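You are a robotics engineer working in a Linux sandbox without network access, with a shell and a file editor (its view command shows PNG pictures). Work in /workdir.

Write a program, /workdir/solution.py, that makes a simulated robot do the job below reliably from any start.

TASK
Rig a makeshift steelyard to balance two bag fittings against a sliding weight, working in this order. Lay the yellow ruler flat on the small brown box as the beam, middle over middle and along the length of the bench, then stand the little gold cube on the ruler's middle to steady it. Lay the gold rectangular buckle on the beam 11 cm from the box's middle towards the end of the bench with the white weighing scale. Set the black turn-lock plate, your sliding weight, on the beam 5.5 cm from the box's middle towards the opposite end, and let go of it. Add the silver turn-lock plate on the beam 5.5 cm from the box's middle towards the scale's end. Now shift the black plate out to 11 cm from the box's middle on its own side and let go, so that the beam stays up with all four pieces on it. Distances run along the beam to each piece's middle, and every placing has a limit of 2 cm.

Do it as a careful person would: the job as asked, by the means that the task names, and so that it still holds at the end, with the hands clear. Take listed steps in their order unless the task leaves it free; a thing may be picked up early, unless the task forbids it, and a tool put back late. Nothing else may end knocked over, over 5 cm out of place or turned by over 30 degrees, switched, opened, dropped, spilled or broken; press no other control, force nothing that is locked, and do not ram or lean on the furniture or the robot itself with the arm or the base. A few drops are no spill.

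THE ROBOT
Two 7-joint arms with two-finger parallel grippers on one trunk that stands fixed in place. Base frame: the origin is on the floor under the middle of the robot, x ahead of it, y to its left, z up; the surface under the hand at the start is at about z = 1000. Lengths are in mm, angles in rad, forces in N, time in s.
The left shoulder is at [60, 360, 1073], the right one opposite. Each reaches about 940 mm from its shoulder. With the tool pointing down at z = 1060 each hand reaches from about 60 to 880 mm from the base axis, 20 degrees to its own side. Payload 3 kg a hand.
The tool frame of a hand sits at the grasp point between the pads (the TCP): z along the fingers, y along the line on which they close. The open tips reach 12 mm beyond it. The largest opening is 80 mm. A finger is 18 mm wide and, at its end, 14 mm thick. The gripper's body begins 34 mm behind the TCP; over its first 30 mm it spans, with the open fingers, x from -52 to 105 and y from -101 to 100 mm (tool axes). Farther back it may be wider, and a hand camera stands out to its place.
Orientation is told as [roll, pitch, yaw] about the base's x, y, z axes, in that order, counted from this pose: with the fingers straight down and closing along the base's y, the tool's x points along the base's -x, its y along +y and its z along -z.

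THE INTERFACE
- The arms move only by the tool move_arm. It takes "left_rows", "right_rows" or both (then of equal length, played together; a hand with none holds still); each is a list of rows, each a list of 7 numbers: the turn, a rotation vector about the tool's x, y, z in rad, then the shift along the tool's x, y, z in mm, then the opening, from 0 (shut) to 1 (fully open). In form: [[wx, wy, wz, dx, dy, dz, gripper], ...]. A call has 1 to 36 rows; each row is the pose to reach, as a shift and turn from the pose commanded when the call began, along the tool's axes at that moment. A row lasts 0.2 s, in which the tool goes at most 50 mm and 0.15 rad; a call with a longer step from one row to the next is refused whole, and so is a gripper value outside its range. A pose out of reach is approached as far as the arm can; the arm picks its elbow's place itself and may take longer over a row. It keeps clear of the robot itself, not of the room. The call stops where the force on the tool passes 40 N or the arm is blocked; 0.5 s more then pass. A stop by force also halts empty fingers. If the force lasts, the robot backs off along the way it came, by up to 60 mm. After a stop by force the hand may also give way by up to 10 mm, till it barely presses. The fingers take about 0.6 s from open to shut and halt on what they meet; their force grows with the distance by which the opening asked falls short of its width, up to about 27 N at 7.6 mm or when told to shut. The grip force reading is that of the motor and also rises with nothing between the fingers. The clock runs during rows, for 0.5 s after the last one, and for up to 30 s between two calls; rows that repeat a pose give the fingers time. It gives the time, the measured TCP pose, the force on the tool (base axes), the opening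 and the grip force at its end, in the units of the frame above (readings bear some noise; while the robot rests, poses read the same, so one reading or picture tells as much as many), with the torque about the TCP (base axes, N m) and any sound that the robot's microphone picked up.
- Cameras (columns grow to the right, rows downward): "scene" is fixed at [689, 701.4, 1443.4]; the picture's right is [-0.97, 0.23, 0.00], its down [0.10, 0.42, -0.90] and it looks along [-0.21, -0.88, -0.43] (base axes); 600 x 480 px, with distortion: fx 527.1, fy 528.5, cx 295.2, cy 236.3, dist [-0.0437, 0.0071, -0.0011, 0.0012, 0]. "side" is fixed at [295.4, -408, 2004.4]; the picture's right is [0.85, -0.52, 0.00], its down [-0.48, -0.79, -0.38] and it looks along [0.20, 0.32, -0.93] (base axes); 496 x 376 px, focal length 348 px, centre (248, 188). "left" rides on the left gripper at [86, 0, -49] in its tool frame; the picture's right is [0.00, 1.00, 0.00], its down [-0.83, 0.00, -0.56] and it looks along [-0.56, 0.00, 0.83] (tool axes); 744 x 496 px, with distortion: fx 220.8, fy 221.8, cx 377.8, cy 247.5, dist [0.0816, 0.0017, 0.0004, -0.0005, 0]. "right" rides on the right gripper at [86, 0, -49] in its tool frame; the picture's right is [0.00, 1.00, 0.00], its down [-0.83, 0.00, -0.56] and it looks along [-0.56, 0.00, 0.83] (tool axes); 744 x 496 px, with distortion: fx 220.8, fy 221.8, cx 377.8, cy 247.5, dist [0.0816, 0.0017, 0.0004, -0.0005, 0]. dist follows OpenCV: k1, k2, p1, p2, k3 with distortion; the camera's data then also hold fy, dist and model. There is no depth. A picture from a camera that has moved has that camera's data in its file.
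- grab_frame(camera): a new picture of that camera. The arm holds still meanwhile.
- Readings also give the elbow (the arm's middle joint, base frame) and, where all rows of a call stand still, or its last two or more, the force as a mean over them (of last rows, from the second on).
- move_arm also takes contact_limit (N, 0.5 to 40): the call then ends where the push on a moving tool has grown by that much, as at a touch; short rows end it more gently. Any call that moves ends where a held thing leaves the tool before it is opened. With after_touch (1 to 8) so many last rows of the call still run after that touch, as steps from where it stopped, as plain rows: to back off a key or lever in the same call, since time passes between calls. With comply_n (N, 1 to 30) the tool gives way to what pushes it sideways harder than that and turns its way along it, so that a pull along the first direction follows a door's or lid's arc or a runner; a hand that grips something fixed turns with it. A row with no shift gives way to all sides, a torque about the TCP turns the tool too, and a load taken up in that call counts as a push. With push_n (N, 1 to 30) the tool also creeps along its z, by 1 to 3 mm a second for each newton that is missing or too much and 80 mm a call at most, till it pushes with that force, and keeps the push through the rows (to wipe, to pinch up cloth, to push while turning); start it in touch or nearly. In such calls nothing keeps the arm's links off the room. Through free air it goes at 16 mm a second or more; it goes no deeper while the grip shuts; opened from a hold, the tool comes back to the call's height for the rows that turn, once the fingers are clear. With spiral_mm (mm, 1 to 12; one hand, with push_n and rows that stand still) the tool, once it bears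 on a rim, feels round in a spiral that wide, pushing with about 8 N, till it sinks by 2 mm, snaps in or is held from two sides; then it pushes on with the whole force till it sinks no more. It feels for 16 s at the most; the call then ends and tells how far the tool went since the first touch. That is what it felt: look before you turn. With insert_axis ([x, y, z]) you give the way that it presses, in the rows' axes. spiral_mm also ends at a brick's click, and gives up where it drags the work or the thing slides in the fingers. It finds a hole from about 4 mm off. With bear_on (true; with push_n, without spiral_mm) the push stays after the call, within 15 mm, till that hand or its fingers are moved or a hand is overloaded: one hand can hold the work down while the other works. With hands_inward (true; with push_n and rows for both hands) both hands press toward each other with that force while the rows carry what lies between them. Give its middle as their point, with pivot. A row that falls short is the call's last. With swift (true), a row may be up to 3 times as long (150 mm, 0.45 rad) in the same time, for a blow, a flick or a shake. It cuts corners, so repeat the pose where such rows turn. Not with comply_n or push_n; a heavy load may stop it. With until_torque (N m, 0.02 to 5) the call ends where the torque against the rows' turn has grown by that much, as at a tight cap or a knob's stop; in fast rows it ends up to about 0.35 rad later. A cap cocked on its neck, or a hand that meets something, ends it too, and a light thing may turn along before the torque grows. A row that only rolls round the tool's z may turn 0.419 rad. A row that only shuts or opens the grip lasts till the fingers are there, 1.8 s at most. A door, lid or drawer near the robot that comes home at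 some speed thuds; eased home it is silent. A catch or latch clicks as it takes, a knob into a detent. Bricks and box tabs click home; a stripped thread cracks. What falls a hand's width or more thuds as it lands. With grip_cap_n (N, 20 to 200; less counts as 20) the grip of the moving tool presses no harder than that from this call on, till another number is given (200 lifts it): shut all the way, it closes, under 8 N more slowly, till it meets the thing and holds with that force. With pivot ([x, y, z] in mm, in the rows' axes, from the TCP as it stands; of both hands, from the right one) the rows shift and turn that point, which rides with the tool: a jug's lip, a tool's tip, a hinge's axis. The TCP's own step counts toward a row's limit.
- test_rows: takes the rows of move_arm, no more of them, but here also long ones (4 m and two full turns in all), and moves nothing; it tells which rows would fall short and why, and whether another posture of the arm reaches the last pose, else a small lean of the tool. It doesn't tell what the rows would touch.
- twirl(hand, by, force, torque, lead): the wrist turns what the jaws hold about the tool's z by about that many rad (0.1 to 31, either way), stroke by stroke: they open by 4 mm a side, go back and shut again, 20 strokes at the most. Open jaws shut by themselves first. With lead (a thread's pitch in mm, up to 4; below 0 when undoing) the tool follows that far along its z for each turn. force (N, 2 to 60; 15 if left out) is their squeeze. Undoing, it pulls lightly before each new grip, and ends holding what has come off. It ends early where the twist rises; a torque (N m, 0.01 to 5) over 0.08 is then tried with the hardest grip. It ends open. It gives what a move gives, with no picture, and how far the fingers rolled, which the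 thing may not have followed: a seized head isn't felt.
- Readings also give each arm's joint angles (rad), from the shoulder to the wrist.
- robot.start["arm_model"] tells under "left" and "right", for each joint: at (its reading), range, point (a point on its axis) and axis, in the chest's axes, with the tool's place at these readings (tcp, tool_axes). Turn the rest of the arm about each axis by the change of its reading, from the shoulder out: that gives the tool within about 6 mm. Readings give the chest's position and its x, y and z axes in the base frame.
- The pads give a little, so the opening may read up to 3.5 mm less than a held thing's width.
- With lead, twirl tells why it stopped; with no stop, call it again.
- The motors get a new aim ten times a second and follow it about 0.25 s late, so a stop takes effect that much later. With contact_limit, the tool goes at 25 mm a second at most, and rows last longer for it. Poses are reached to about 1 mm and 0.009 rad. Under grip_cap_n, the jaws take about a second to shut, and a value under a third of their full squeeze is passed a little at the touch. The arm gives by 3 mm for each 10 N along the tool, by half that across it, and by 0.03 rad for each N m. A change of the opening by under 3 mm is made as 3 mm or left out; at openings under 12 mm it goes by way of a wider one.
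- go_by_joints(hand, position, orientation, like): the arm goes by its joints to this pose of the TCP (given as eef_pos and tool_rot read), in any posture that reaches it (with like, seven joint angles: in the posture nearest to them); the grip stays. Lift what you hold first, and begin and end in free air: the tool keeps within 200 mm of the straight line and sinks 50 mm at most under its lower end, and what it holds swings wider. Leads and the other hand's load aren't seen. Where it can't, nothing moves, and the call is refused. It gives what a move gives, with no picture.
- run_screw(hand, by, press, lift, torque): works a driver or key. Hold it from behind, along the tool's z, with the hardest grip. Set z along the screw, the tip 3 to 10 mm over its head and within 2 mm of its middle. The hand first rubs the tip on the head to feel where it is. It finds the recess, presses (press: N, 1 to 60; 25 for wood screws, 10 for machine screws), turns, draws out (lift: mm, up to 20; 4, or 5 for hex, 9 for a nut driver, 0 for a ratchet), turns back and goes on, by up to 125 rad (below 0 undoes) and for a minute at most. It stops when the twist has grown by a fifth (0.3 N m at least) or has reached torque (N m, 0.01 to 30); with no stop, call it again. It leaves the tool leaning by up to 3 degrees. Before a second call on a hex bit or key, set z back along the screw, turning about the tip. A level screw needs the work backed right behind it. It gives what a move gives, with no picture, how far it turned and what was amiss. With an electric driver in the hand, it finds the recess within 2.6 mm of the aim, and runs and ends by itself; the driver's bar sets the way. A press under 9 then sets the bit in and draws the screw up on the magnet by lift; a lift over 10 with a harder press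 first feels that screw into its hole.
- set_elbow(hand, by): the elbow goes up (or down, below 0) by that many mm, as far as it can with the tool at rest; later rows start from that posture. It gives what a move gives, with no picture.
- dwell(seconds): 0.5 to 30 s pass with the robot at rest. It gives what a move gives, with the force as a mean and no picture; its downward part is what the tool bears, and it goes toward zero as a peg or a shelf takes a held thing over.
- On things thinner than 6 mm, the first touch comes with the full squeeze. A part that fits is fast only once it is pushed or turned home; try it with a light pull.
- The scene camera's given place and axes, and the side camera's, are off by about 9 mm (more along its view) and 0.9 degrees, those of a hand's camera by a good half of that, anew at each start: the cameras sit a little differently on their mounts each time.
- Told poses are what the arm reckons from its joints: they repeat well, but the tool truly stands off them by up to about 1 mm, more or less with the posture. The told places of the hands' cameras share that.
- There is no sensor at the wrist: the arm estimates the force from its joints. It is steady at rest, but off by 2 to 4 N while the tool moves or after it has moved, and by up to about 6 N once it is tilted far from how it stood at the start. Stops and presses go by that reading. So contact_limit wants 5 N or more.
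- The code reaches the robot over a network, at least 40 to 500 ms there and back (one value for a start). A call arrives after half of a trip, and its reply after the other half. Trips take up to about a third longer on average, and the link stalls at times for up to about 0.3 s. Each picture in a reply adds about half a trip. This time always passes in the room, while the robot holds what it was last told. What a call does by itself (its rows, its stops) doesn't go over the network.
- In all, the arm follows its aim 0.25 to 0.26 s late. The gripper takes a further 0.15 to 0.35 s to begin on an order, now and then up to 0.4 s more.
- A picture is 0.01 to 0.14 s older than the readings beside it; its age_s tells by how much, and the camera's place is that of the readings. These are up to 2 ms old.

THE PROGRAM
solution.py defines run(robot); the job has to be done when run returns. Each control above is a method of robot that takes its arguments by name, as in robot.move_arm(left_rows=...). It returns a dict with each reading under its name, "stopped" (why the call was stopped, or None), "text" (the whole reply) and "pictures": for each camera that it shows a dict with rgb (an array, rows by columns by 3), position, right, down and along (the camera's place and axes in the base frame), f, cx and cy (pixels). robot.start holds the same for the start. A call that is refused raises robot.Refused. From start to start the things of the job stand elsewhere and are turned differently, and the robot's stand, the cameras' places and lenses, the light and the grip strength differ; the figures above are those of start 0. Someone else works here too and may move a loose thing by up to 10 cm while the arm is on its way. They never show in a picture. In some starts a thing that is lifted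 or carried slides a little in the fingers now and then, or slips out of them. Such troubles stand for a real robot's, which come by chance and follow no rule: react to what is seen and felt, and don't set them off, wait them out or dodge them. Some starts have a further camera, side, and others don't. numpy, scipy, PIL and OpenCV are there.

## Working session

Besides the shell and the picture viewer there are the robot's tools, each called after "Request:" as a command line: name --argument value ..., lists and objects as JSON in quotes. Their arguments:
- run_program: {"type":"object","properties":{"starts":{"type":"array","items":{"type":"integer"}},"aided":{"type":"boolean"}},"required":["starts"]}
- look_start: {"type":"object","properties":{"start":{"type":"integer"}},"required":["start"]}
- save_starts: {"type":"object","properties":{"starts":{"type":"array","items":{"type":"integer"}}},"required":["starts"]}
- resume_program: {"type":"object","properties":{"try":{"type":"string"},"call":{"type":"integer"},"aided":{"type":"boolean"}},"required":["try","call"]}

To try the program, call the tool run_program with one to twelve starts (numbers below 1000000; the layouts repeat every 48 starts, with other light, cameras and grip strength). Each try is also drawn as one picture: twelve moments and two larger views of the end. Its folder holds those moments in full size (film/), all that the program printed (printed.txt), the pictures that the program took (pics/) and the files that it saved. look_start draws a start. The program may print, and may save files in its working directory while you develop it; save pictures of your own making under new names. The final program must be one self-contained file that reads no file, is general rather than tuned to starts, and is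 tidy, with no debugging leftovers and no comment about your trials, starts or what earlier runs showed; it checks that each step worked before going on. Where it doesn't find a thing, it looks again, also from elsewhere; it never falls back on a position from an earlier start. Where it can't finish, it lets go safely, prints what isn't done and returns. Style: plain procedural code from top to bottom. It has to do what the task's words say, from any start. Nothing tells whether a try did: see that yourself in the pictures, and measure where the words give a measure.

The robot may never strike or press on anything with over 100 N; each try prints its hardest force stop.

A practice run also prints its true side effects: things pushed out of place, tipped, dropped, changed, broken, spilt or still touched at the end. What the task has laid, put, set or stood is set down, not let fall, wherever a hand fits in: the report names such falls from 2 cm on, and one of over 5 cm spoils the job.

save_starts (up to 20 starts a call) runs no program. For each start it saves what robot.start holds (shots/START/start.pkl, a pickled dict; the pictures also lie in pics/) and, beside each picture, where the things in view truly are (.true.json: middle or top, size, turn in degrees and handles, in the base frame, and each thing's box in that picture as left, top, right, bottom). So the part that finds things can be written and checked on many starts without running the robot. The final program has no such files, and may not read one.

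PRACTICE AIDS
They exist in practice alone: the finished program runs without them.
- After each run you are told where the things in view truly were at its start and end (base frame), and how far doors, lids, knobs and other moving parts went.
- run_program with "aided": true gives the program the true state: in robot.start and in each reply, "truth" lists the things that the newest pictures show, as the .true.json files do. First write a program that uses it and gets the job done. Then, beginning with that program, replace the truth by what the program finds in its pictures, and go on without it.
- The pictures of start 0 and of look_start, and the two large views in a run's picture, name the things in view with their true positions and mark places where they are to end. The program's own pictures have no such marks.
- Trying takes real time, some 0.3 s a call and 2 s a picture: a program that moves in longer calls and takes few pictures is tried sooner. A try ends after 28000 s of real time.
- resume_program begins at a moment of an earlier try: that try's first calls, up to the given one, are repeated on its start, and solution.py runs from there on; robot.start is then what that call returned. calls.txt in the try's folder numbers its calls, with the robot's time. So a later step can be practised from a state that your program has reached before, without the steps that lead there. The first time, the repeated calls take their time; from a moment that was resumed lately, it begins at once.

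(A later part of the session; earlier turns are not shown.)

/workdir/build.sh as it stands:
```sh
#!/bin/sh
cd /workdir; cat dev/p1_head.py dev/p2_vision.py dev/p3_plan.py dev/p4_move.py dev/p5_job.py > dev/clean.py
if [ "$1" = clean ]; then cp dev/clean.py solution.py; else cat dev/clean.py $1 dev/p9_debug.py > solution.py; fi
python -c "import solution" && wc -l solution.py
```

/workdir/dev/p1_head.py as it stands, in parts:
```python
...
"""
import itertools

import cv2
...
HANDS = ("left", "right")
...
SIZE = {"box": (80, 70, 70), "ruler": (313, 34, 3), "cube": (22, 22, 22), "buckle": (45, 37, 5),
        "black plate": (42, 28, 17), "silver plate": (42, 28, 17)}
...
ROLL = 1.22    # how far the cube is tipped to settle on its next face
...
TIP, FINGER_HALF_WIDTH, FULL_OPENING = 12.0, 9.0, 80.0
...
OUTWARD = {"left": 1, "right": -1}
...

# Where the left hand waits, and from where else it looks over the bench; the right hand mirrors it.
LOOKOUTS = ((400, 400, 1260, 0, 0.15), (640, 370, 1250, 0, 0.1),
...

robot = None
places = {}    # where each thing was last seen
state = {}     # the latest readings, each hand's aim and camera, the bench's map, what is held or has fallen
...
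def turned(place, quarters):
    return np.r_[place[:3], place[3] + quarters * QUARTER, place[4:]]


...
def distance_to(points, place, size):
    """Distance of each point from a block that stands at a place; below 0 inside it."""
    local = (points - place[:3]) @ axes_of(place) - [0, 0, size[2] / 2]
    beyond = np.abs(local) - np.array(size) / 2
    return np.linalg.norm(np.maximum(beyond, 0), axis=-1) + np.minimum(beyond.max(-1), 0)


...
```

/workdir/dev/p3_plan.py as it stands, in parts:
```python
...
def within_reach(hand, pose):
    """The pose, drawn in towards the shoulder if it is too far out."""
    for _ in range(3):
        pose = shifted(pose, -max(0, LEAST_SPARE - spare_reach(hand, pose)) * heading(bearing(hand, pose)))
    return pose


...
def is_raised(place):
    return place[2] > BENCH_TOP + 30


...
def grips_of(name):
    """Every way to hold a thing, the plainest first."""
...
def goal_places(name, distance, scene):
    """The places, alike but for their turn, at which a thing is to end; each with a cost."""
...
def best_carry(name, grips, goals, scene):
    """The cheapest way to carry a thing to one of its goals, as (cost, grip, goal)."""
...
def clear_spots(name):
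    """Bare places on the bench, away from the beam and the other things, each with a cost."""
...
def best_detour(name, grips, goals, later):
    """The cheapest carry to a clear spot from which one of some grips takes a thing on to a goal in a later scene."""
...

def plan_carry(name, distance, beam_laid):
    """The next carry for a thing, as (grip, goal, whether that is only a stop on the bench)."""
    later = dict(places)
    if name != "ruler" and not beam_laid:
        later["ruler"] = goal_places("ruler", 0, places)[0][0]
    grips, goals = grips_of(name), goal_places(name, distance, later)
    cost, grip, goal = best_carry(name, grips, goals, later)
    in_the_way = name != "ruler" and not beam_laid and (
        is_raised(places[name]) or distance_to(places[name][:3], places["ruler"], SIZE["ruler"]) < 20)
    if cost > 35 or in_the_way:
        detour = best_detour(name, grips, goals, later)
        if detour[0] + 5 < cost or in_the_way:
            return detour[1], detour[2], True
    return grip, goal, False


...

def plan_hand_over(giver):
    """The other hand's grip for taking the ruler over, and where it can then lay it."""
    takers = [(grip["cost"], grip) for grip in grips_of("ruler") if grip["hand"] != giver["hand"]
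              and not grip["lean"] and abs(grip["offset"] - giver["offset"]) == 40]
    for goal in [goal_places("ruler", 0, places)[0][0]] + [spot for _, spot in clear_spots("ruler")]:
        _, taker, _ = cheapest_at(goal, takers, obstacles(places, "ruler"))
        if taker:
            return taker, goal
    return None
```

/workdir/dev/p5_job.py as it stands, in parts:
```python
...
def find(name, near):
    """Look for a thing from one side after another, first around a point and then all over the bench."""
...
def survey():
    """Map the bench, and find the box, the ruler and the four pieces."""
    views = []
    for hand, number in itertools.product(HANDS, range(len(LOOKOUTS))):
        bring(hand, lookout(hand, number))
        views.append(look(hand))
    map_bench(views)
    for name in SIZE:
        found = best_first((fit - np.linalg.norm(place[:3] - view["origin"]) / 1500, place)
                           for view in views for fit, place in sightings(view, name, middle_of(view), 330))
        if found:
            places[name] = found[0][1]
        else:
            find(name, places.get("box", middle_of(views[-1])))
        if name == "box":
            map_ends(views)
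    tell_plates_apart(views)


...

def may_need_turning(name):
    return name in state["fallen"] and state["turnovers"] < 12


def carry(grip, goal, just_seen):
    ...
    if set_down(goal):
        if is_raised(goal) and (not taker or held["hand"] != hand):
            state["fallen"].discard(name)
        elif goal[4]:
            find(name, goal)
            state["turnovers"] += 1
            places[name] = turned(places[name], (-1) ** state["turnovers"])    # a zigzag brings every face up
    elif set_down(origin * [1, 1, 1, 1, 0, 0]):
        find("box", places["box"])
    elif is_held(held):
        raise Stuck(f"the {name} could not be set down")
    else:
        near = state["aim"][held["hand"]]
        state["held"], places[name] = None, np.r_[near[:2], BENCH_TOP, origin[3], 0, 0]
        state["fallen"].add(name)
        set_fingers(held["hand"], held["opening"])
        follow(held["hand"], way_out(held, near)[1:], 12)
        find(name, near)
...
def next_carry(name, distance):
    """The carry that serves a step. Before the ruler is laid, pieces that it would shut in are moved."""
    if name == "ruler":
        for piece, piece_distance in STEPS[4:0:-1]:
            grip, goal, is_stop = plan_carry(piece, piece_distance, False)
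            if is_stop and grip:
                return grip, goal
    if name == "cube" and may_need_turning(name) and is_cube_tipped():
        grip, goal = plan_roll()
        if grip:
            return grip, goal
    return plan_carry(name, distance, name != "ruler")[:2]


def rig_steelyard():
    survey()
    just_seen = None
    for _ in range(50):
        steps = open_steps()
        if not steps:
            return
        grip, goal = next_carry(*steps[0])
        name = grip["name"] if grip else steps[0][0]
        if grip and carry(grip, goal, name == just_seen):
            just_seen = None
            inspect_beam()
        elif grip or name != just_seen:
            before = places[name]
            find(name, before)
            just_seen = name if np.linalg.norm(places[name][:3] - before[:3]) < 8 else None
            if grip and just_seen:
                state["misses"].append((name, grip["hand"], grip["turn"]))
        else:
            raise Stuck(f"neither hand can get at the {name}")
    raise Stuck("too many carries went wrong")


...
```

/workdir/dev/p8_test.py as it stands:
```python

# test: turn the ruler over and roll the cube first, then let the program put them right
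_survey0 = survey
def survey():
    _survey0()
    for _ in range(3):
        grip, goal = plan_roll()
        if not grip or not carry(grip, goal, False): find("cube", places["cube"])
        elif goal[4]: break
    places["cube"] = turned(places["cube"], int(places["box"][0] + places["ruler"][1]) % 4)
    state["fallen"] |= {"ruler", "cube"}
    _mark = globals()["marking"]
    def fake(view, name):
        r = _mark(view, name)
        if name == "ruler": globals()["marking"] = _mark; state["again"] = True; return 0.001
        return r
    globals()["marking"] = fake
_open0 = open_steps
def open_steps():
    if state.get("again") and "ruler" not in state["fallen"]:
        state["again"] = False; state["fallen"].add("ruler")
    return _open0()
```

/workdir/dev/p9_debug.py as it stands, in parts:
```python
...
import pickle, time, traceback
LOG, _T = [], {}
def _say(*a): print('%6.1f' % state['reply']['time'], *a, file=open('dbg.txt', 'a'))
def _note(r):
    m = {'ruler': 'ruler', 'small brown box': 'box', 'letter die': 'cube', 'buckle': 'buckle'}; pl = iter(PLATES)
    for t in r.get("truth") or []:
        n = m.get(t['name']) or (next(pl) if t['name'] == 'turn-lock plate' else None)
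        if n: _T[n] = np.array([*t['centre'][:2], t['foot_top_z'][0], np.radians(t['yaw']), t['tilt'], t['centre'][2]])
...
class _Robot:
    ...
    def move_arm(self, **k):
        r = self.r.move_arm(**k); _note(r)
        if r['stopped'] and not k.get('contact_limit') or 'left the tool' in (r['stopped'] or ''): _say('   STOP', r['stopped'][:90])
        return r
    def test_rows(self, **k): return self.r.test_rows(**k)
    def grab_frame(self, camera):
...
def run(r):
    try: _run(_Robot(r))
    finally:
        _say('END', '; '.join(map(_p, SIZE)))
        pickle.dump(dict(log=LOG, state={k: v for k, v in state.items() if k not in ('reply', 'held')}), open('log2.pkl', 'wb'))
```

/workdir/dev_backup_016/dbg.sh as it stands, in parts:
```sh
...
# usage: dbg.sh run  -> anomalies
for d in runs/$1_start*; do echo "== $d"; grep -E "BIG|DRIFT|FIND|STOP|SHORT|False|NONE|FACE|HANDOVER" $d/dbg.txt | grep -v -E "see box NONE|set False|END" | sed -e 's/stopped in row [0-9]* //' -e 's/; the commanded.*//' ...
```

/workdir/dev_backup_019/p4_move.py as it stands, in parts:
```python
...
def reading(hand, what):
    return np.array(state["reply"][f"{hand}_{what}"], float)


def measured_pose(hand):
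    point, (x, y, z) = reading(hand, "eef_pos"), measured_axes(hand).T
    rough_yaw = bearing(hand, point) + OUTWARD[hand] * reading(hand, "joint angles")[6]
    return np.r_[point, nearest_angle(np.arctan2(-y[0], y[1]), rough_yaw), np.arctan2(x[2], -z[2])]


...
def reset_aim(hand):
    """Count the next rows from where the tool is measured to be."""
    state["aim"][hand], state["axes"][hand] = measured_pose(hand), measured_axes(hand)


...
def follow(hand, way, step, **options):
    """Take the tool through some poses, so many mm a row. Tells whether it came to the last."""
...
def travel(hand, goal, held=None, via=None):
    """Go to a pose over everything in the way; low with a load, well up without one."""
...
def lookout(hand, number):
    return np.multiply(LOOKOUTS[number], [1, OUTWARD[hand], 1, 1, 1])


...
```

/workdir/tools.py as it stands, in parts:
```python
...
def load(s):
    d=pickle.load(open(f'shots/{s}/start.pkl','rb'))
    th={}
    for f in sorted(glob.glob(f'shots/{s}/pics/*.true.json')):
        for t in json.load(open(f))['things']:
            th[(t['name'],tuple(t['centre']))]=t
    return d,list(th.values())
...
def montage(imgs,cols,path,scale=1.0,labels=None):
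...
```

View /workdir/v/t20.png

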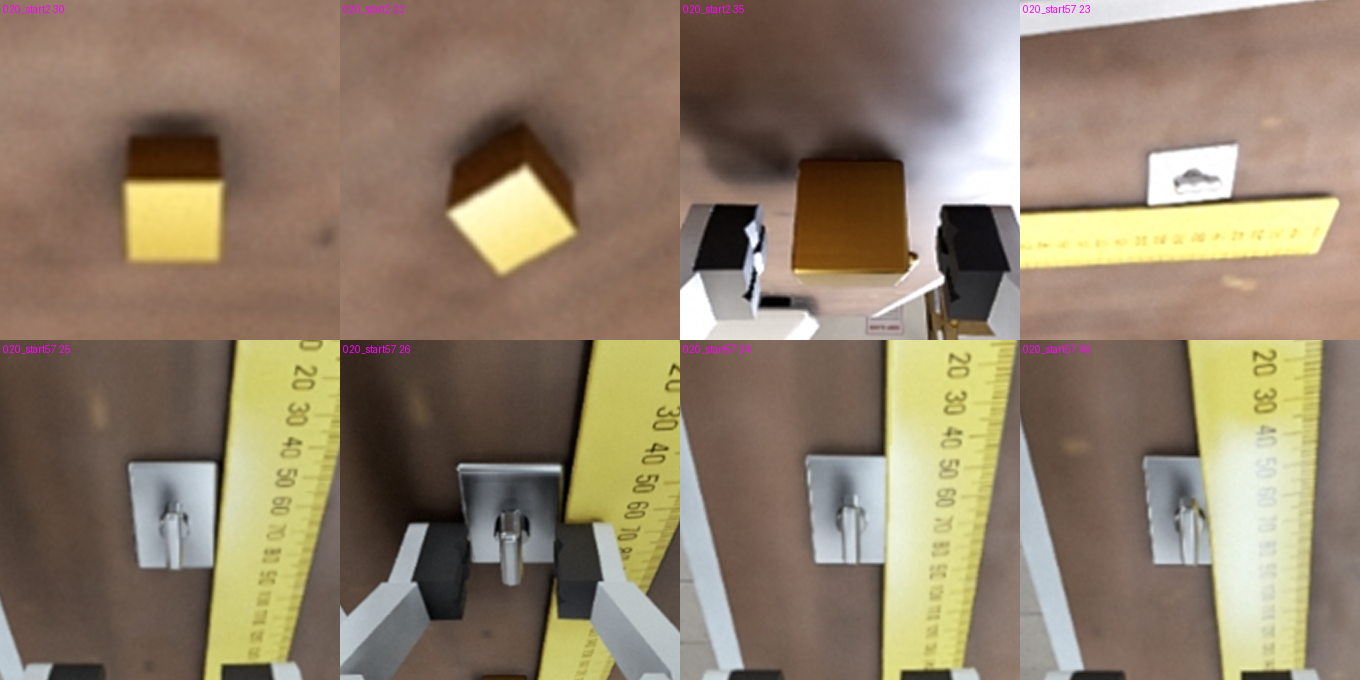

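```bash
cd /workdir; awk '$0 ~ /40[0-9]\.[0-9]|39[7-9]\.[0-9]/' runs/020_start2/calls.txt | cut -c1-400 | head -12; head -3 runs/020_start2/calls.txt | cut -c1-300; ls runs/020_start2; for s in 1 3 5; do echo == $s; grep -E "PLAN|FACE|HANDOVER|SHORT|STOP|mark ruler|False" runs/020_start$s/dbg.txt | cut -c1-120; done
```

```text
153 397.1 s move_arm
154 398.8 s move_arm
155 402.4 s move_arm
156 403.6 s move_arm
157 404.8 s move_arm
158 408.3 s move_arm
617 1400.0 s move_arm
618 1404.8 s move_arm
619 1406.2 s move_arm
620 1408.8 s move_arm
1075 2400.7 s move_arm
1076 2401.9 s move_arm
1 2.8 s move_arm
2 6.4 s move_arm
3 6.5 s grab_frame
calls.txt
dbg.txt
film
film.png
log2.pkl
pics
printed.txt
solution.py
== 1
  99.0 PLAN 1s ruler 0 -> ruler right turn 0 lean 0 off 0 lift 0 [ 720.8   -3.7 1070.     1.6]
 117.0      mark ruler 0.0400
 160.3   HANDOVER left [ 520.   157.  1236.    -1.6  179.  1238. ]
 188.5 PLAN 1s ruler 0 -> ruler right turn 0 lean 0 off 0 lift 0 [ 720.4    0.8 1070.     1.6]
 206.1      mark ruler 0.0028
 248.5   HANDOVER left [ 520.   157.  1236.     1.6    0.  1238. ]
 283.9   FACE tipped True cube (705 -393 1000 y271) err -1 0 0 a2 TILT 90
 283.9 PLAN 12s cube 0 -> cube right turn 180 lean -25 off 0 lift 4 [ 599.3 -359.7 1010.3    3.1]
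 336.4   FACE tipped True cube (612 -360 1000 y272) err 0 0 0 a1 TILT 90
 336.4 PLAN 14s cube 0 -> cube right turn 180 lean -25 off 0 lift 4 [ 538.8 -359.5 1010.3    3.1]
 389.9   FACE tipped True cube (552 -360 1000 y92) err -1 0 0 a2 TILT 180
 389.9 PLAN 11s cube 0 -> cube right turn 180 lean -25 off 0 lift 4 [ 539.5 -359.5 1010.3    3.1]
 444.3   FACE tipped True cube (552 -360 1000 y272) err -1 0 0 a2 TILT 90
 444.3 PLAN 10s cube 0 -> cube right turn 180 lean -25 off 0 lift 4 [ 539.3 -359.5 1010.3    3.1]
 496.9   FACE tipped True cube (554 -360 1000 y92) err -1 0 0 a2 TILT 90
 496.9 PLAN 9s cube 0 -> cube right turn 180 lean -25 off 0 lift 4 [ 539.5 -360.  1010.3    3.1]
 553.5   FACE tipped False cube (552 -360 1000 y274) err 0 -1 0 a3
 553.5 PLAN 8s cube 0 -> cube right turn 90 lean 0 off 0 lift 4 [ 719.2    0.  1073.     4.7]
 579.5 PLAN 0s buckle 110 -> buckle left turn 0 lean 0 off 0 lift 0 [ 718.7  110.2 1073.     4.7]
 620.8 PLAN 0s black plate -55 -> black plate left turn 180 lean -10 off 0 lift 7 [ 720.8  -55.6 1073.     1.6]
 658.8 PLAN 0s silver plate 55 -> silver plate left turn 180 lean 0 off 0 lift 7 [ 721.6   54.4 1073.     1.6]
 689.6 PLAN 0s black plate -110 -> black plate right turn 0 lean 0 off 0 lift 7 [ 720.9 -110.6 1073.     1.6]
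== 3
 120.8    check False cube moved
 124.6   pick False w 39.8  cube (819 -169 1000 y265) err 8 130 0 a-6 BIG
 146.3    check False cube moved
 150.1   pick False w 39.8  cube (816 -241 1000 y263) err 5 58 0 a-7 BIG
 157.8 PLAN 1s ruler 0 -> buckle left turn 225 lean -10 off 0 lift 0 [ 837.9  271.6 1000.     1.6]
 201.2 PLAN 1s ruler 0 -> ruler right turn 0 lean 0 off 0 lift 0 [ 719.    -0.  1070.     1.6]
 228.9      mark ruler 0.0378
 269.5   HANDOVER left [ 521.   154.  1234.    -1.6  180.  1236. ]
 297.1 PLAN 1s ruler 0 -> ruler left turn 180 lean 0 off 0 lift 0 [ 720.6    0.5 1070.     1.6]
 321.6      mark ruler 0.0039
 361.8   HANDOVER right [ 521.  -158.  1237.     1.6    0.  1239. ]
 402.3   FACE tipped False cube (811 -298 1000 y542) err 0 1 0 a1
 402.3 PLAN 12s cube 0 -> cube right turn 180 lean 0 off 0 lift 4 [ 721.2    0.4 1073.     4.7]
 429.6 PLAN 0s buckle 110 -> buckle left turn 270 lean 0 off 0 lift 0 [ 720.1  110.4 1073.     1.6]
 465.6 PLAN 0s black plate -55 -> black plate left turn 180 lean -10 off 0 lift 7 [ 721.2  -55.1 1073.     1.6]
 498.9 PLAN 0s silver plate 55 -> silver plate left turn 180 lean 0 off 0 lift 7 [ 721.1   55.7 1073.     1.6]
 530.7 PLAN 0s black plate -110 -> black plate right turn 0 lean 0 off 0 lift 7 [ 723.3 -110.1 1073.     1.6]
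== 5
  72.9    check False cube moved
  72.9   pick False w 40.0  cube (548 -138 1000 y87) err 1 2 0 a7
 119.4    TRAVEL SHORT left [ 486.9  -189.8  1114.9    -2.59    0.65] [ 515.94 -189.88 1200.      0.      0.  ]
 123.9    TRAVEL SHORT left [ 486.9  -189.8  1114.9    -2.59    0.65] [ 503.75 -191.81 1132.      0.      0.  ]
 123.9 PLAN 2s ruler 0 -> buckle left turn 90 lean 20 off 0 lift 0 [ 540.9  170.1 1000.     4.7]
 130.4    TRAVEL SHORT left [ 486.9  -189.8  1114.9    -2.59    0.65] [ 685.94  151.03 1070.74    1.59    0.35]
 130.4   pick False w 61.7  buckle (686 131 1000 y1) err -3 1 0 a0
 134.7    TRAVEL SHORT left [ 486.9  -189.8  1114.8    -2.59    0.65] [ 661.4   130.52 1200.      0.      0.  ]
 139.5    TRAVEL SHORT left [ 486.9  -189.8  1114.9    -2.59    0.65] [ 679.71  106.43 1200.      1.3     0.  ]
 144.1    TRAVEL SHORT left [ 486.9  -189.8  1114.9    -2.59    0.65] [ 679.71  154.6  1200.     -1.3     0.  ]
 153.2 PLAN 2s ruler 0 -> buckle left turn 270 lean -20 off 0 lift 0 [ 540.9  170.1 1000.     1.6]
 189.3 PLAN 1s ruler 0 -> ruler right turn 180 lean 0 off -20 lift 0 [ 719.7   50.  1070.     4.7]
 212.8      mark ruler 0.0571
 248.6   HANDOVER left [ 520.    98.  1175.     1.6  180.  1177. ]
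 278.4 PLAN 1s ruler 0 -> ruler left turn 180 lean 0 off 0 lift 0 [ 720.6   50.5 1070.     1.6]
 302.2      mark ruler 0.0018
 341.5   HANDOVER right [ 520.  -157.  1237.    -1.6    0.  1239. ]
 375.3   FACE tipped True cube (530 -191 1000 y536) err 1 1 0 a-1 TILT 90
 375.3 PLAN 12s cube 0 -> cube right turn 180 lean -25 off 0 lift 4 [ 539.9 -189.5 1010.3    3.1]
 427.8   FACE tipped False cube (551 -188 1000 y271) err 0 0 0 a1
 427.8 PLAN 7s cube 0 -> cube left turn 90 lean 0 off 0 lift 4 [ 719.8   50.7 1073.     4.7]
 458.5 PLAN 0s buckle 110 -> buckle left turn 270 lean 0 off 0 lift 0 [ 720.   160.5 1073.     1.6]
 485.8 PLAN 0s black plate -55 -> black plate left turn 180 lean 0 off 0 lift 7 [ 721.3   -4.8 1073.     1.6]
 519.6 PLAN 0s silver plate 55 -> silver plate left turn 180 lean 0 off 0 lift 7 [ 720.7  105.5 1073.     1.6]
 548.1 PLAN 0s black plate -110 -> black plate right turn 0 lean 0 off 0 lift 7 [ 722.5  -59.7 1073.     1.6]
```

```bash
cd /workdir; grep -n -B3 -A3 "SHORT" runs/020_start5/dbg.txt | head -30 | cut -c1-150; awk '$2>100 && $2<125' runs/020_start5/calls.txt; cat > solution.py <<'EOF'
import numpy as np
def run(robot):
    print(robot.start["text"][:1500])
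    for h in ("left","right"):
        print(h,[(round(j["range"][0],2),round(j["range"][1],2)) for j in robot.start["arm_model"][h]["joints"]] if "arm_model" in robot.start else None)
EOF
python - <<'EOF'
import pickle
d=pickle.load(open('/workdir/shots/1/start.pkl','rb'))
print(d['arm_model']['right'] if not isinstance(d['arm_model']['right'],dict) else {k:(v if k!='joints' else [(j['range'],j['axis'],j['point'],j['at']) for j in v]) for k,v in d['arm_model']['right'].items()})
EOF
```

```text
10- 110.1    release cube (541 -190 1012 y360 p-69 r0) err 10 1 11 a0 TILT 70 BIG ruler tilt 0.0
11- 114.2   set True
12- 114.2   FIND cube [ 541. -190. 1010.] true [ 529 -192 1000   90]
13: 119.4    TRAVEL SHORT left [ 486.9  -189.8  1114.9    -2.59    0.65] [ 515.94 -189.88 1200.      0.      0.  ]
14- 119.4      #13 see cube (529 -192 1000 y358) err 0 0 0 a1 TILT 90 fit 0.38 0.4s
15: 123.9    TRAVEL SHORT left [ 486.9  -189.8  1114.9    -2.59    0.65] [ 503.75 -191.81 1132.      0.      0.  ]
16- 123.9      #14 see cube (529 -192 1000 y357) err 0 0 0 a1 TILT 90 fit 0.39 0.2s
17- 123.9 survey 172s box (721 50 1000 y88) err 1 0 0 a-1; ruler (669 -410 1000 y90) err 1 2 0 a1; cube (529 -192 1000 y537) err 0 0 0 a1 TILT 90; buc
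18- 123.9 PLAN 2s ruler 0 -> buckle left turn 90 lean 20 off 0 lift 0 [ 540.9  170.1 1000.     4.7]
19: 130.4    TRAVEL SHORT left [ 486.9  -189.8  1114.9    -2.59    0.65] [ 685.94  151.03 1070.74    1.59    0.35]
20- 130.4   pick False w 61.7  buckle (686 131 1000 y1) err -3 1 0 a0
21- 130.4   FIND buckle [ 686.  131. 1000.] true [ 689  130 1000    0]
22: 134.7    TRAVEL SHORT left [ 486.9  -189.8  1114.8    -2.59    0.65] [ 661.4   130.52 1200.      0.      0.  ]
23- 134.7      #15 see buckle NONE fit 0.00 0.5s
24: 139.5    TRAVEL SHORT left [ 486.9  -189.8  1114.9    -2.59    0.65] [ 679.71  106.43 1200.      1.3     0.  ]
25- 139.5      #16 see buckle NONE fit 0.00 0.6s
26: 144.1    TRAVEL SHORT left [ 486.9  -189.8  1114.9    -2.59    0.65] [ 679.71  154.6  1200.     -1.3     0.  ]
27- 144.1      #17 see buckle NONE fit 0.00 0.6s
28- 144.1      #17 see buckle NONE fit 0.00 0.0s
29- 149.6      #18 see buckle (688 131 1000 y1) err -1 1 0 a0 fit 0.66 1.9s
33 105.0 s move_arm
34 110.1 s move_arm
35 111.5 s move_arm
36 114.2 s move_arm
37 117.0 s move_arm
38 118.2 s move_arm
39 119.4 s move_arm
40 119.6 s grab_frame
41 121.4 s move_arm
42 122.6 s move_arm
43 123.9 s move_arm
44 124.0 s grab_frame
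{'at': [0.14329, 0.08936, 0.07505, 1.41162, -0.00663, 1.64113, 0.21747], 'range': [[-2.86234, 2.86234], [-1.72788, 1.72788], [-2.86234, 2.86234], [0.10472, 3.03687], [-2.86234, 2.86234], [-0.57596, 3.12414], [-3.64774, 2.07694]], 'point': [[60.0, -360.0, 0.0], [60.0, -360.0, 0.0], [87.9, -356.0, 314.7], [168.1, -338.1, 307.4], [536.6, -257.2, 416.6], [536.6, -257.2, 416.6], [622.5, -238.2, 309.6]], 'axis': [[0.0, 0.0, 1.0], [-0.1429, 0.9897, 0.0], [0.0884, 0.0128, 0.996], [-0.2164, 0.9763, 0.0067], [0.974, 0.2154, 0.07], [-0.216, 0.9764, 0.0], [-0.0003, 0.0, -1.0]], 'slides': [False, False, False, False, False, False, False], 'tcp': [622.5, -238.2, 209.6], 'tool_axes': [[-1.0, -0.0002, 0.0003], [-0.0002, 1.0, 0.0], [-0.0003, 0.0, -1.0]]}
```

Request:
resume_program --try "020_start2" --call 155

```text
start 2: the program crashed; ended at 402 s after 0 calls; force stops 0; side effects: die w tipped; die w is still touched; picture: runs/021_start2/film.png
truly, at the start (base frame, mm): ruler middle [560.0, -223.0, 1001.0], turned -90.0 degrees; small brown box middle [670.0, -100.0, 1035.0], turned -90.0 degrees; letter die middle [469.0, -205.0, 1011.0], turned -144.0 degrees; buckle middle [625.0, -3.0, 1002.0], turned 113.0 degrees; turn-lock plate middle [590.0, 150.0, 1008.0], turned -90.0 degrees; turn-lock plate middle [510.0, -90.0, 1008.0], turned -90.0 degrees; counting scale tare key middle [553.0, 438.0, 1050.0], slid to -0.0 (shut 0.0, open 2.0); sample key middle [553.0, 466.0, 1050.0], slid to -0.0 (shut 0.0, open 2.0)
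truly, at the end (base frame, mm): ruler middle [670.0, -100.0, 1071.0], turned -91.0 degrees; small brown box middle [670.0, -100.0, 1035.0], turned -90.0 degrees; letter die middle [520.0, 60.0, 1052.0], turned 141.0 degrees; buckle middle [489.0, 200.0, 1002.0], turned 90.0 degrees; turn-lock plate middle [590.0, 150.0, 1008.0], turned -90.0 degrees; turn-lock plate middle [510.0, -90.0, 1008.0], turned -90.0 degrees; counting scale tare key middle [553.0, 438.0, 1050.0], slid to -0.0 (shut 0.0, open 2.0); sample key middle [553.0, 466.0, 1050.0], slid to -0.0 (shut 0.0, open 2.0); eyelet box middle [735.0, 550.0, 1170.0], turned -87.0 degrees; counting scale pan middle [708.0, 570.0, 1099.0], slid to 0.5 (shut -2.0, open 12.0); zip stop box middle [735.0, 550.0, 1126.0], turned -93.0 degrees; counting scale middle [680.0, 570.0, 1040.0], turned -90.0 degrees
truly, parts that move: counting scale tare key slides from 0 (shut) to 2 (open) mm: -0 at the start, -0 to -0 on the way, -0 at the end; sample key slides from 0 (shut) to 2 (open) mm: -0 at the start, -0 to -0 on the way, -0 at the end; counting scale pan slides from -2 (shut) to 12 (open) mm: 0.5 at the start, 0.5 to 0.5 on the way, 0.5 at the end
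time: 402.4
left_eef_pos: [399.9, 400.6, 1259.9]
left_tool_rot: [-0.002, 0.147, 0.004]
left_force: [1.9, 1.1, 0.6]
left_moment: [-0.05, 0.11, -0.01]
left_width: 79.8
left_grasp_force: 0.1
left_joint angles: [-0.005, -0.557, -0.073, 2.1, -0.047, 1.745, -0.066]
left_elbow: [-37.1, 365.3, 1384.8]
right_eef_pos: [522.7, 62.7, 1060.1]
right_tool_rot: [0.002, 0.108, 0.89]
right_force: [1.1, -0.6, -0.8]
right_moment: [-0.01, 0.06, -0.05]
right_width: 21.8
right_grasp_force: 21.4
right_joint angles: [2.861, -1.023, -1.578, 1.587, -0.977, 1.656, 0.41]
right_elbow: [342.0, -356.0, 1236.8]
right hand out of reach, approached as far as the arm can: row 14 (row 14: joint 1 at its end (1 is at the shoulder); short by 2.0 mm and 0.105 rad)
right joints allow a turn about the tool's z of: [1.571, -4.014]
chest position: [0.0, -0.0, 1073.1]
chest axes: [[1.0, 0.0, -0.0001], [0.0, 1.0, 0.0001], [0.0001, -0.0001, 1.0]]
Traceback (most recent call last):
  File "solution.py", line 5, in run
    print(h,[(round(j["range"][0],2),round(j["range"][1],2)) for j in robot.start["arm_model"][h]["joints"]] if "arm_model" in robot.start else None)
                                                                      ~~~~~~~~~~~~~~~~~~~~~~~~~~~^^^^^^^^^^
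KeyError: 'joints'
```

```bash
cd /workdir; cat > solution.py <<'EOF'
import numpy as np
def run(robot):
    print("\n".join(l for l in robot.start["text"].split("\n") if l.startswith("left")))
    r = robot.go_by_joints(hand="left", position=[400,400,1260], orientation=[0,0.15,0], like=[0,-0.55,0,2.1,0,1.75,0])
    print("\n".join(l for l in r["text"].split("\n") if not l.startswith(("right","chest"))))
EOF
```

```text
(no output)
```

Request:
resume_program --try "020_start5" --call 39

```text
start 5: the program ran to its end; ended at 122 s after 1 calls; force stops 0; side effects: die w tipped; picture: runs/022_start5/film.png
truly, at the start (base frame, mm): ruler middle [668.0, -412.0, 1001.0], turned -90.0 degrees; small brown box middle [720.0, 50.0, 1035.0], turned -90.0 degrees; letter die middle [530.0, -81.0, 1011.0], turned 172.0 degrees; buckle middle [689.0, 130.0, 1002.0], turned -179.0 degrees; turn-lock plate middle [640.0, 300.0, 1008.0], turned -90.0 degrees; turn-lock plate middle [560.0, 60.0, 1008.0], turned -90.0 degrees; parcel tape roll middle [670.0, -700.0, 1072.0], turned 91.0 degrees
truly, at the end (base frame, mm): ruler middle [668.0, -412.0, 1001.0], turned -90.0 degrees; small brown box middle [720.0, 50.0, 1035.0], turned -90.0 degrees; letter die middle [529.0, -192.0, 1011.0], turned 87.0 degrees; buckle middle [689.0, 130.0, 1002.0], turned -179.0 degrees; turn-lock plate middle [640.0, 300.0, 1008.0], turned -90.0 degrees; turn-lock plate middle [560.0, 60.0, 1008.0], turned -90.0 degrees; counting scale tare key middle [603.0, 588.0, 1050.0], slid to -0.0 (shut 0.0, open 2.0); sample key middle [603.0, 616.0, 1050.0], slid to -0.0 (shut 0.0, open 2.0); parcel tape roll middle [670.0, -700.0, 1072.0], turned 91.0 degrees
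truly, parts that move: counting scale tare key slides from 0 (shut) to 2 (open) mm: -0 at the start, -0 to -0 on the way, -0 at the end; sample key slides from 0 (shut) to 2 (open) mm: -0 at the start, -0 to -0 on the way, -0 at the end; counting scale pan slides from -2 (shut) to 12 (open) mm: 0.5 at the start, 0.5 to 0.5 on the way, 0.5 at the end
left_eef_pos: [487.1, -189.7, 1115.0]
left_tool_rot: [0.0, 0.649, -2.594]
left_force: [-1.1, 0.3, 0.2]
left_mean force: [-1.17, 0.3, 0.17]
left_moment: [-0.01, -0.23, -0.07]
left_width: 79.8
left_grasp_force: 0.1
left_joint angles: [1.131, 0.463, -0.073, 1.393, -0.632, 1.365, -1.37]
left_elbow: [157.0, 168.0, 1318.9]
left joints allow a turn about the tool's z of: [2.269, -0.175]
time: 122.2
left_eef_pos: [399.9, 400.3, 1259.6]
left_tool_rot: [0.003, 0.147, 0.004]
left_force: [-0.4, 1.1, 0.5]
left_moment: [0.2, -0.25, 0.06]
left_width: 79.8
left_grasp_force: 0.0
left_joint angles: [-0.024, -0.557, -0.058, 2.1, -0.044, 1.744, -0.072]
left_elbow: [-36.9, 362.2, 1385.1]
```

```bash
cd /workdir; cat > solution.py <<'EOF'
import numpy as np
def run(robot):
    print("\n".join(l for l in robot.start["text"].split("\n") if not l.startswith(("right_","chest"))))
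    print(robot.start["arm_model"]["left"]["range"])
    print(robot.test_rows(left_rows=[[0,0,-0.4,0,0,0,1]])["text"])
EOF
```

```text
(no output)
```

Request:
resume_program --try "020_start5" --call 37

```text
start 5: the program ran to its end; ended at 117 s after 1 calls; force stops 0; side effects: die w tipped; picture: runs/023_start5/film.png
truly, at the start (base frame, mm): ruler middle [668.0, -412.0, 1001.0], turned -90.0 degrees; small brown box middle [720.0, 50.0, 1035.0], turned -90.0 degrees; letter die middle [530.0, -81.0, 1011.0], turned 172.0 degrees; buckle middle [689.0, 130.0, 1002.0], turned -179.0 degrees; turn-lock plate middle [640.0, 300.0, 1008.0], turned -90.0 degrees; turn-lock plate middle [560.0, 60.0, 1008.0], turned -90.0 degrees; parcel tape roll middle [670.0, -700.0, 1072.0], turned 91.0 degrees
truly, at the end (base frame, mm): ruler middle [668.0, -412.0, 1001.0], turned -90.0 degrees; small brown box middle [720.0, 50.0, 1035.0], turned -90.0 degrees; letter die middle [529.0, -192.0, 1011.0], turned 87.0 degrees; buckle middle [689.0, 130.0, 1002.0], turned -179.0 degrees; turn-lock plate middle [640.0, 300.0, 1008.0], turned -90.0 degrees; turn-lock plate middle [560.0, 60.0, 1008.0], turned -90.0 degrees; parcel tape roll middle [670.0, -700.0, 1072.0], turned 91.0 degrees
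truly, parts that move: counting scale tare key slides from 0 (shut) to 2 (open) mm: -0 at the start, -0 to -0 on the way, -0 at the end; sample key slides from 0 (shut) to 2 (open) mm: -0 at the start, -0 to -0 on the way, -0 at the end; counting scale pan slides from -2 (shut) to 12 (open) mm: 0.5 at the start, 0.5 to 0.5 on the way, 0.5 at the end
time: 117.0
left_eef_pos: [487.2, -189.9, 1114.7]
left_tool_rot: [0.0, 0.649, -2.592]
left_force: [-1.3, 0.2, 0.3]
left_moment: [-0.08, -0.12, 0.04]
left_width: 79.8
left_grasp_force: 0.0
left_joint angles: [1.131, 0.464, -0.073, 1.391, -0.63, 1.367, -1.37]
left_elbow: [157.0, 168.2, 1318.9]
left hand out of reach, approached as far as the arm can: row 9 (row 9: the arm would meet the other arm; short by 1.0 mm and 0.07 rad)
left joints allow a turn about the tool's z of: [2.269, -0.175]
[[-2.86234, 2.86234], [-1.72788, 1.72788], [-2.86234, 2.86234], [0.10472, 3.03687], [-2.86234, 2.86234], [-0.57596, 3.12414], [-3.64774, 2.07694]]
every row is in reach
```

```bash
cd /workdir; for f in runs/01[0-9]_*/dbg.txt; do awk -v f=$f '/left the tool/{sl=$1; next} /SHORT/{ if (sl=="" || $1-sl>12) print f, substr($0,1,130)}' $f; done | head -20; sed -n '/^def lookout/,$p' dev/p4_move.py
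```

```text
runs/013_start27/dbg.txt  385.9    TRAVEL SHORT right [ 6.7940e+02  4.3600e+01  1.1544e+03  1.0000e-02 -0.0000e+00] [ 683.69   41.96 1155.      0.      0. 
runs/013_start28/dbg.txt  201.8    TRAVEL SHORT right [5.2510e+02 1.0760e+02 1.0823e+03 1.4100e+00 2.5000e-01] [5.27240e+02 1.07630e+02 1.07888e+03 1.40000
runs/013_start28/dbg.txt  209.0    TRAVEL SHORT right [4.9750e+02 9.1400e+01 1.2034e+03 1.0000e-02 0.0000e+00] [ 499.65   92.23 1200.      0.      0.  ]
runs/013_start28/dbg.txt  214.6    TRAVEL SHORT right [4.9700e+02 9.0800e+01 1.1357e+03 1.0000e-02 0.0000e+00] [ 498.74   91.14 1132.      0.      0.  ]
runs/013_start28/dbg.txt  224.0    TRAVEL SHORT right [5.2590e+02 1.1090e+02 1.0817e+03 1.3900e+00 3.4000e-01] [5.28000e+02 1.11200e+02 1.07774e+03 1.39000
runs/013_start28/dbg.txt  231.2    TRAVEL SHORT right [4.9740e+02 9.0500e+01 1.2036e+03 1.0000e-02 0.0000e+00] [ 499.31   90.92 1200.      0.      0.  ]
runs/013_start28/dbg.txt  246.1    TRAVEL SHORT right [5.2530e+02 1.1120e+02 1.0813e+03 1.3900e+00 3.4000e-01] [5.27540e+02 1.10890e+02 1.07774e+03 1.39000
runs/013_start28/dbg.txt  253.5    TRAVEL SHORT right [ 4.9650e+02  8.9200e+01  1.2034e+03  1.0000e-02 -0.0000e+00] [ 498.89   90.61 1200.      0.      0. 
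runs/013_start28/dbg.txt  259.0    TRAVEL SHORT right [ 4.9640e+02  9.0200e+01  1.1353e+03  1.0000e-02 -0.0000e+00] [ 498.78   90.82 1132.      0.      0. 
runs/013_start28/dbg.txt  268.4    TRAVEL SHORT right [5.2590e+02 1.1120e+02 1.0815e+03 1.3900e+00 3.4000e-01] [5.27790e+02 1.10950e+02 1.07774e+03 1.39000
runs/013_start28/dbg.txt  312.0    TRAVEL SHORT right [ 4.9730e+02  9.1300e+01  1.2032e+03  1.0000e-02 -0.0000e+00] [ 499.69   91.95 1200.      0.      0. 
runs/013_start28/dbg.txt  317.4    TRAVEL SHORT right [ 4.9650e+02  9.0200e+01  1.1354e+03  1.0000e-02 -0.0000e+00] [ 498.76   90.52 1132.      0.      0. 
runs/013_start28/dbg.txt  326.8    TRAVEL SHORT right [5.2590e+02 1.1130e+02 1.0814e+03 1.4000e+00 3.4000e-01] [5.27770e+02 1.11140e+02 1.07774e+03 1.39000
runs/013_start28/dbg.txt  333.9    TRAVEL SHORT right [ 4.9650e+02  8.9400e+01  1.2033e+03  1.0000e-02 -0.0000e+00] [ 499.12   90.86 1200.      0.      0. 
runs/013_start28/dbg.txt  339.2    TRAVEL SHORT right [ 4.9580e+02  9.0200e+01  1.1352e+03  1.0000e-02 -0.0000e+00] [ 498.4   90.7 1132.     0.     0. ]
runs/013_start28/dbg.txt  369.8    TRAVEL SHORT right [4.9710e+02 9.0900e+01 1.2035e+03 1.0000e-02 0.0000e+00] [ 499.6    92.11 1200.      0.      0.  ]
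runs/013_start28/dbg.txt  375.2    TRAVEL SHORT right [4.9670e+02 8.9800e+01 1.1356e+03 1.0000e-02 0.0000e+00] [ 498.51   90.75 1132.      0.      0.  ]
runs/013_start28/dbg.txt  384.5    TRAVEL SHORT right [5.2570e+02 1.1110e+02 1.0815e+03 1.3900e+00 3.4000e-01] [5.28040e+02 1.11310e+02 1.07774e+03 1.39000
runs/013_start28/dbg.txt  397.2    TRAVEL SHORT right [ 4.9640e+02  9.0000e+01  1.1354e+03  1.0000e-02 -0.0000e+00] [ 498.8   90.4 1132.     0.     0. ]
runs/013_start28/dbg.txt  427.6    TRAVEL SHORT right [ 4.9690e+02  8.9400e+01  1.2033e+03  1.0000e-02 -0.0000e+00] [ 499.28   90.48 1200.      0.      0. 
def lookout(hand, number):
    return np.multiply(LOOKOUTS[number], [1, OUTWARD[hand], 1, 1, 1])


def park(hand):
    state["opening"][hand] = FULL_OPENING
    for _ in range(2):
        if np.abs(state["aim"][hand] - lookout(hand, 0)).max() > 0.1:
            travel(hand, lookout(hand, 0))


def bring(hand, pose, opening=FULL_OPENING):
    """Take an empty hand to a pose, with the other one out of the way."""
    park(HANDS[hand == "left"])
    state["opening"][hand], state["hand"] = opening, hand
    return travel(hand, pose)
```

```bash
cd /workdir; python - <<'EOF'
from tools import *
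import glob
fs=[]
for s in (1,2,3,7,12,20,25,30):
    for c in ('scene','side'):
        g=glob.glob(f'shots/{s}/pics/*_{c}.png')
        if g: fs.append(g[0])
montage([Image.open(f).convert('RGB') for f in fs[:12]],4,'v/t21.png',scale=0.6,labels=fs)
EOF
```

```text
(no output)
```

View /workdir/v/t21.png

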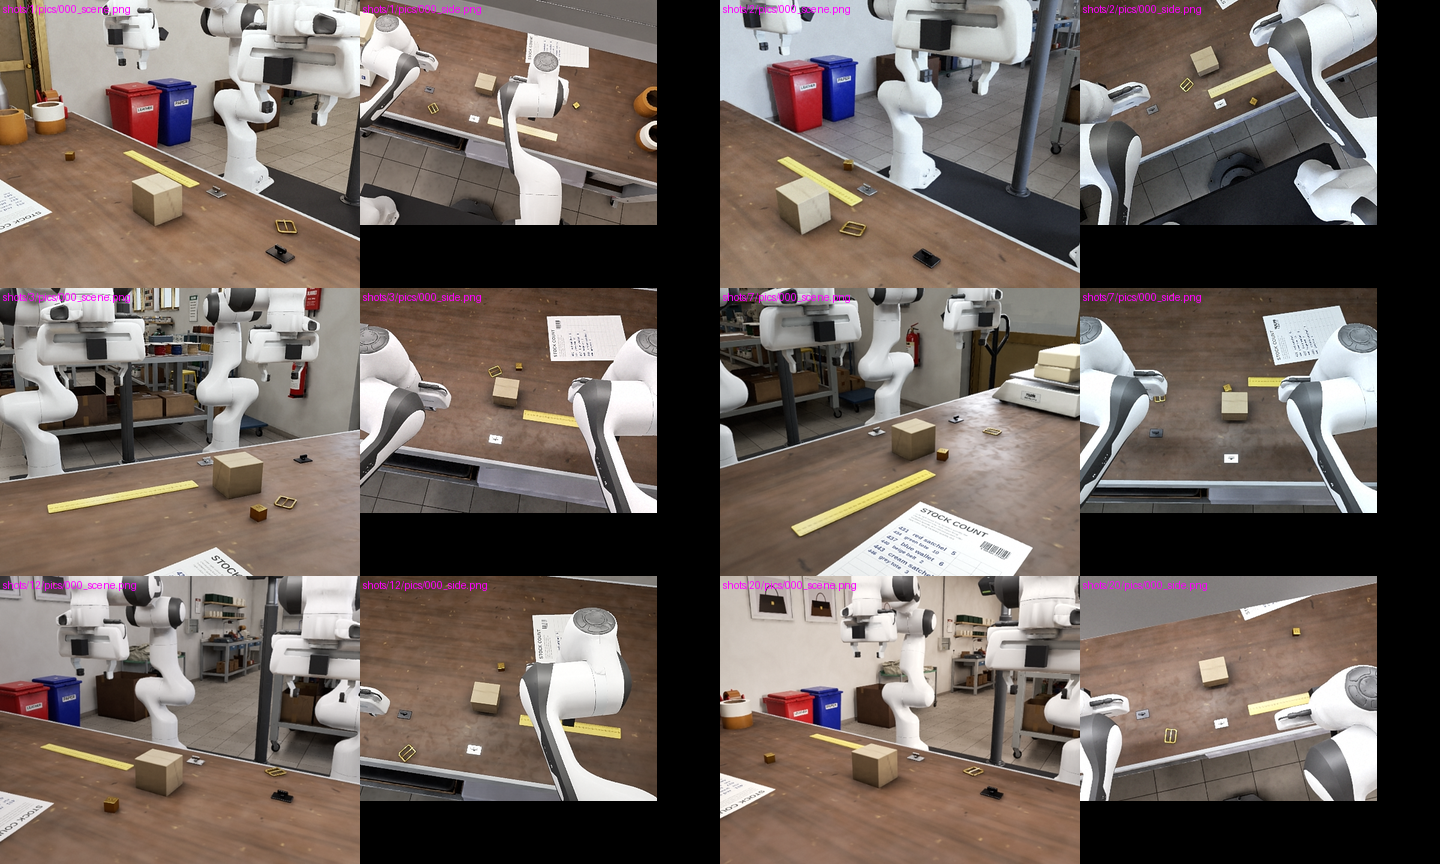

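```bash
cd /workdir; cat > dev/ed.py <<'EOF'
def sub(f,a,b):
    f='/workdir/dev/'+f; s=open(f).read(); assert s.count(a)==1,(f,a,s.count(a)); open(f,'w').write(s.replace(a,b))
def cut(f,a,b,new):
    f='/workdir/dev/'+f; s=open(f).read(); i=s.index(a); j=s.index(b,i) if b else len(s); open(f,'w').write(s[:i]+new+s[j:])
EOF
python - <<'EOF'
exec(open('/workdir/dev/ed.py').read())
cut('p1_head.py','# Where the left hand waits','robot = None','''# Where the left hand waits, in which posture, and from where it looks over the bench; the right hand mirrors it.
PARKING, PLAIN_POSTURE = (400, 520, 1300, 0, 0), (0, -0.5, 0, 2.0, 0, 1.5, 0)
LOOKOUTS = ((400, 400, 1260, 0, 0.15), (640, 370, 1250, 0, 0.1), (640, 100, 1230, 0, 0.1), (440, 100, 1230, 0, 0.1))

''')
cut('p4_move.py','def lookout',None,'''def mirrored(hand, pose):
    return np.multiply(pose, [1, OUTWARD[hand], 1, 1, 1])


def unwind(hand):
    """Lift an empty hand and park it by its joints, which frees an arm that has come to their ends."""
    aim, parking = state["aim"][hand], mirrored(hand, PARKING)
    follow(hand, [within_reach(hand, np.r_[aim[:2], parking[2], aim[3:]])], 30)
    with contextlib.suppress(robot.Refused):
        state["reply"] = robot.go_by_joints(hand=hand, position=parking[:3].tolist(), orientation=[0, 0, 0],
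                                            like=list(PLAIN_POSTURE))
        reset_aim(hand)


def park(hand):
    state["opening"][hand], parking = FULL_OPENING, mirrored(hand, PARKING)
    if np.abs(state["aim"][hand] - parking).max() > 5 and not travel(hand, parking):
        unwind(hand)


def bring(hand, pose, opening=FULL_OPENING):
    """Take an empty hand to a pose, with the other one out of the way. Tells whether it came there."""
    park(HANDS[hand == "left"])
    state["opening"][hand], state["hand"] = opening, hand
    if travel(hand, pose):
        return True
    unwind(hand)
    return travel(hand, pose)


''')
sub('p1_head.py','import itertools\n','import contextlib\nimport itertools\n')
sub('p5_job.py','''    for hand, number in itertools.product(HANDS, range(len(LOOKOUTS))):
        bring(hand, lookout(hand, number))
''','''    for hand, lookout in itertools.product(HANDS, LOOKOUTS):
        bring(hand, mirrored(hand, lookout))
''')
cut('p3_plan.py','def plan_carry','def plan_hand_over','''def carry_or_detour(name, grips, goals, later, in_the_way=False):
    """The next carry towards some goals, as (grip, goal, whether that is only a stop on the bench)."""
    cost, grip, goal = best_carry(name, grips, goals, later)
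    if cost > 35 or in_the_way:
        detour = best_detour(name, grips, goals, later)
        if detour[0] + 5 < cost or in_the_way:
            return detour[1], detour[2], True
    return grip, goal, False


def plan_carry(name, distance, beam_laid):
    """The next carry that takes a thing towards its place on the steelyard."""
    later, in_the_way = dict(places), False
    if name != "ruler" and not beam_laid:
        later["ruler"] = goal_places("ruler", 0, places)[0][0]
        # A ruler that fell lies over what it meets, so then it has to go first.
        on_ruler = "ruler" not in state["fallen"] and distance_to(places[name][:3], places["ruler"], SIZE["ruler"]) < 8
        in_the_way = on_ruler or is_raised(places[name])
    return carry_or_detour(name, grips_of(name), goal_places(name, distance, later), later, in_the_way)


def plan_roll():
    """The next carry towards tipping the cube so far that it settles with its front face up."""
    grips = [grip for grip in grips_of("cube") if abs(np.sin(grip["turn"])) < 0.1 and not grip["offset"]]
    tipped = np.array([0, 0, SIZE["cube"][0] / 2 * np.sin(ROLL), 0, -ROLL, 0])
    goals = [(turned(spot + tipped, quarters), extra)
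             for extra, spot in clear_spots("cube")[:30:3] for quarters in range(4)]
    return carry_or_detour("cube", grips, goals, places)


''')
sub('p5_job.py','        grip, goal = plan_roll()\n','        grip, goal, _ = plan_roll()\n')
sub('p5_job.py','''        find("box", places["box"])
''','''        note_miss(held)
        unwind(held["hand"])
''')
sub('p5_job.py','''                state["misses"].append((name, grip["hand"], grip["turn"]))
''','''                note_miss(grip)
''')
sub('p5_job.py','def may_need_turning','''def note_miss(grip):
    state["misses"].append((grip["name"], grip["hand"], grip["turn"]))


def may_need_turning''')
sub('p8_test.py','grip, goal = plan_roll()','grip, goal, _ = plan_roll()')
sub('p9_debug.py',"    def test_rows(self, **k)","""    def go_by_joints(self, **k):
        _say('   UNWIND', k['hand'], reading(k['hand'], 'joint angles'), measured_pose(k['hand']).round(2))
        try: r = self.r.go_by_joints(**k)
        except self.r.Refused as e: _say('   UNWIND refused', e); raise
        _say('   UNWIND ->', r['stopped'], r[k['hand'] + '_joint angles']); return r
    def test_rows(self, **k)""")
sub('p9_debug.py',"        r = self.r.move_arm(**k); _note(r)\n","""        r = self.r.move_arm(**k); _note(r); h = 'left' if 'left_rows' in k else 'right'; J.append((r['time'], h, r[h + '_joint angles']))
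        for l in r['text'].split('\\n'):
            if 'out of reach' in l: _say('   REACH', l[:5], l[55:170])
""")
sub('p9_debug.py',"LOG, _T = [], {}","LOG, _T, J = [], {}, []")
sub('p9_debug.py',"dict(log=LOG, ","dict(log=LOG, joints=J, ")
EOF
sed -i 's/BIG|DRIFT|FIND/BIG|REACH|UNWIND|DRIFT|FIND/' dev/dbg.sh; ./build.sh dev/p8_test.py
```

```text
1265 solution.py
```

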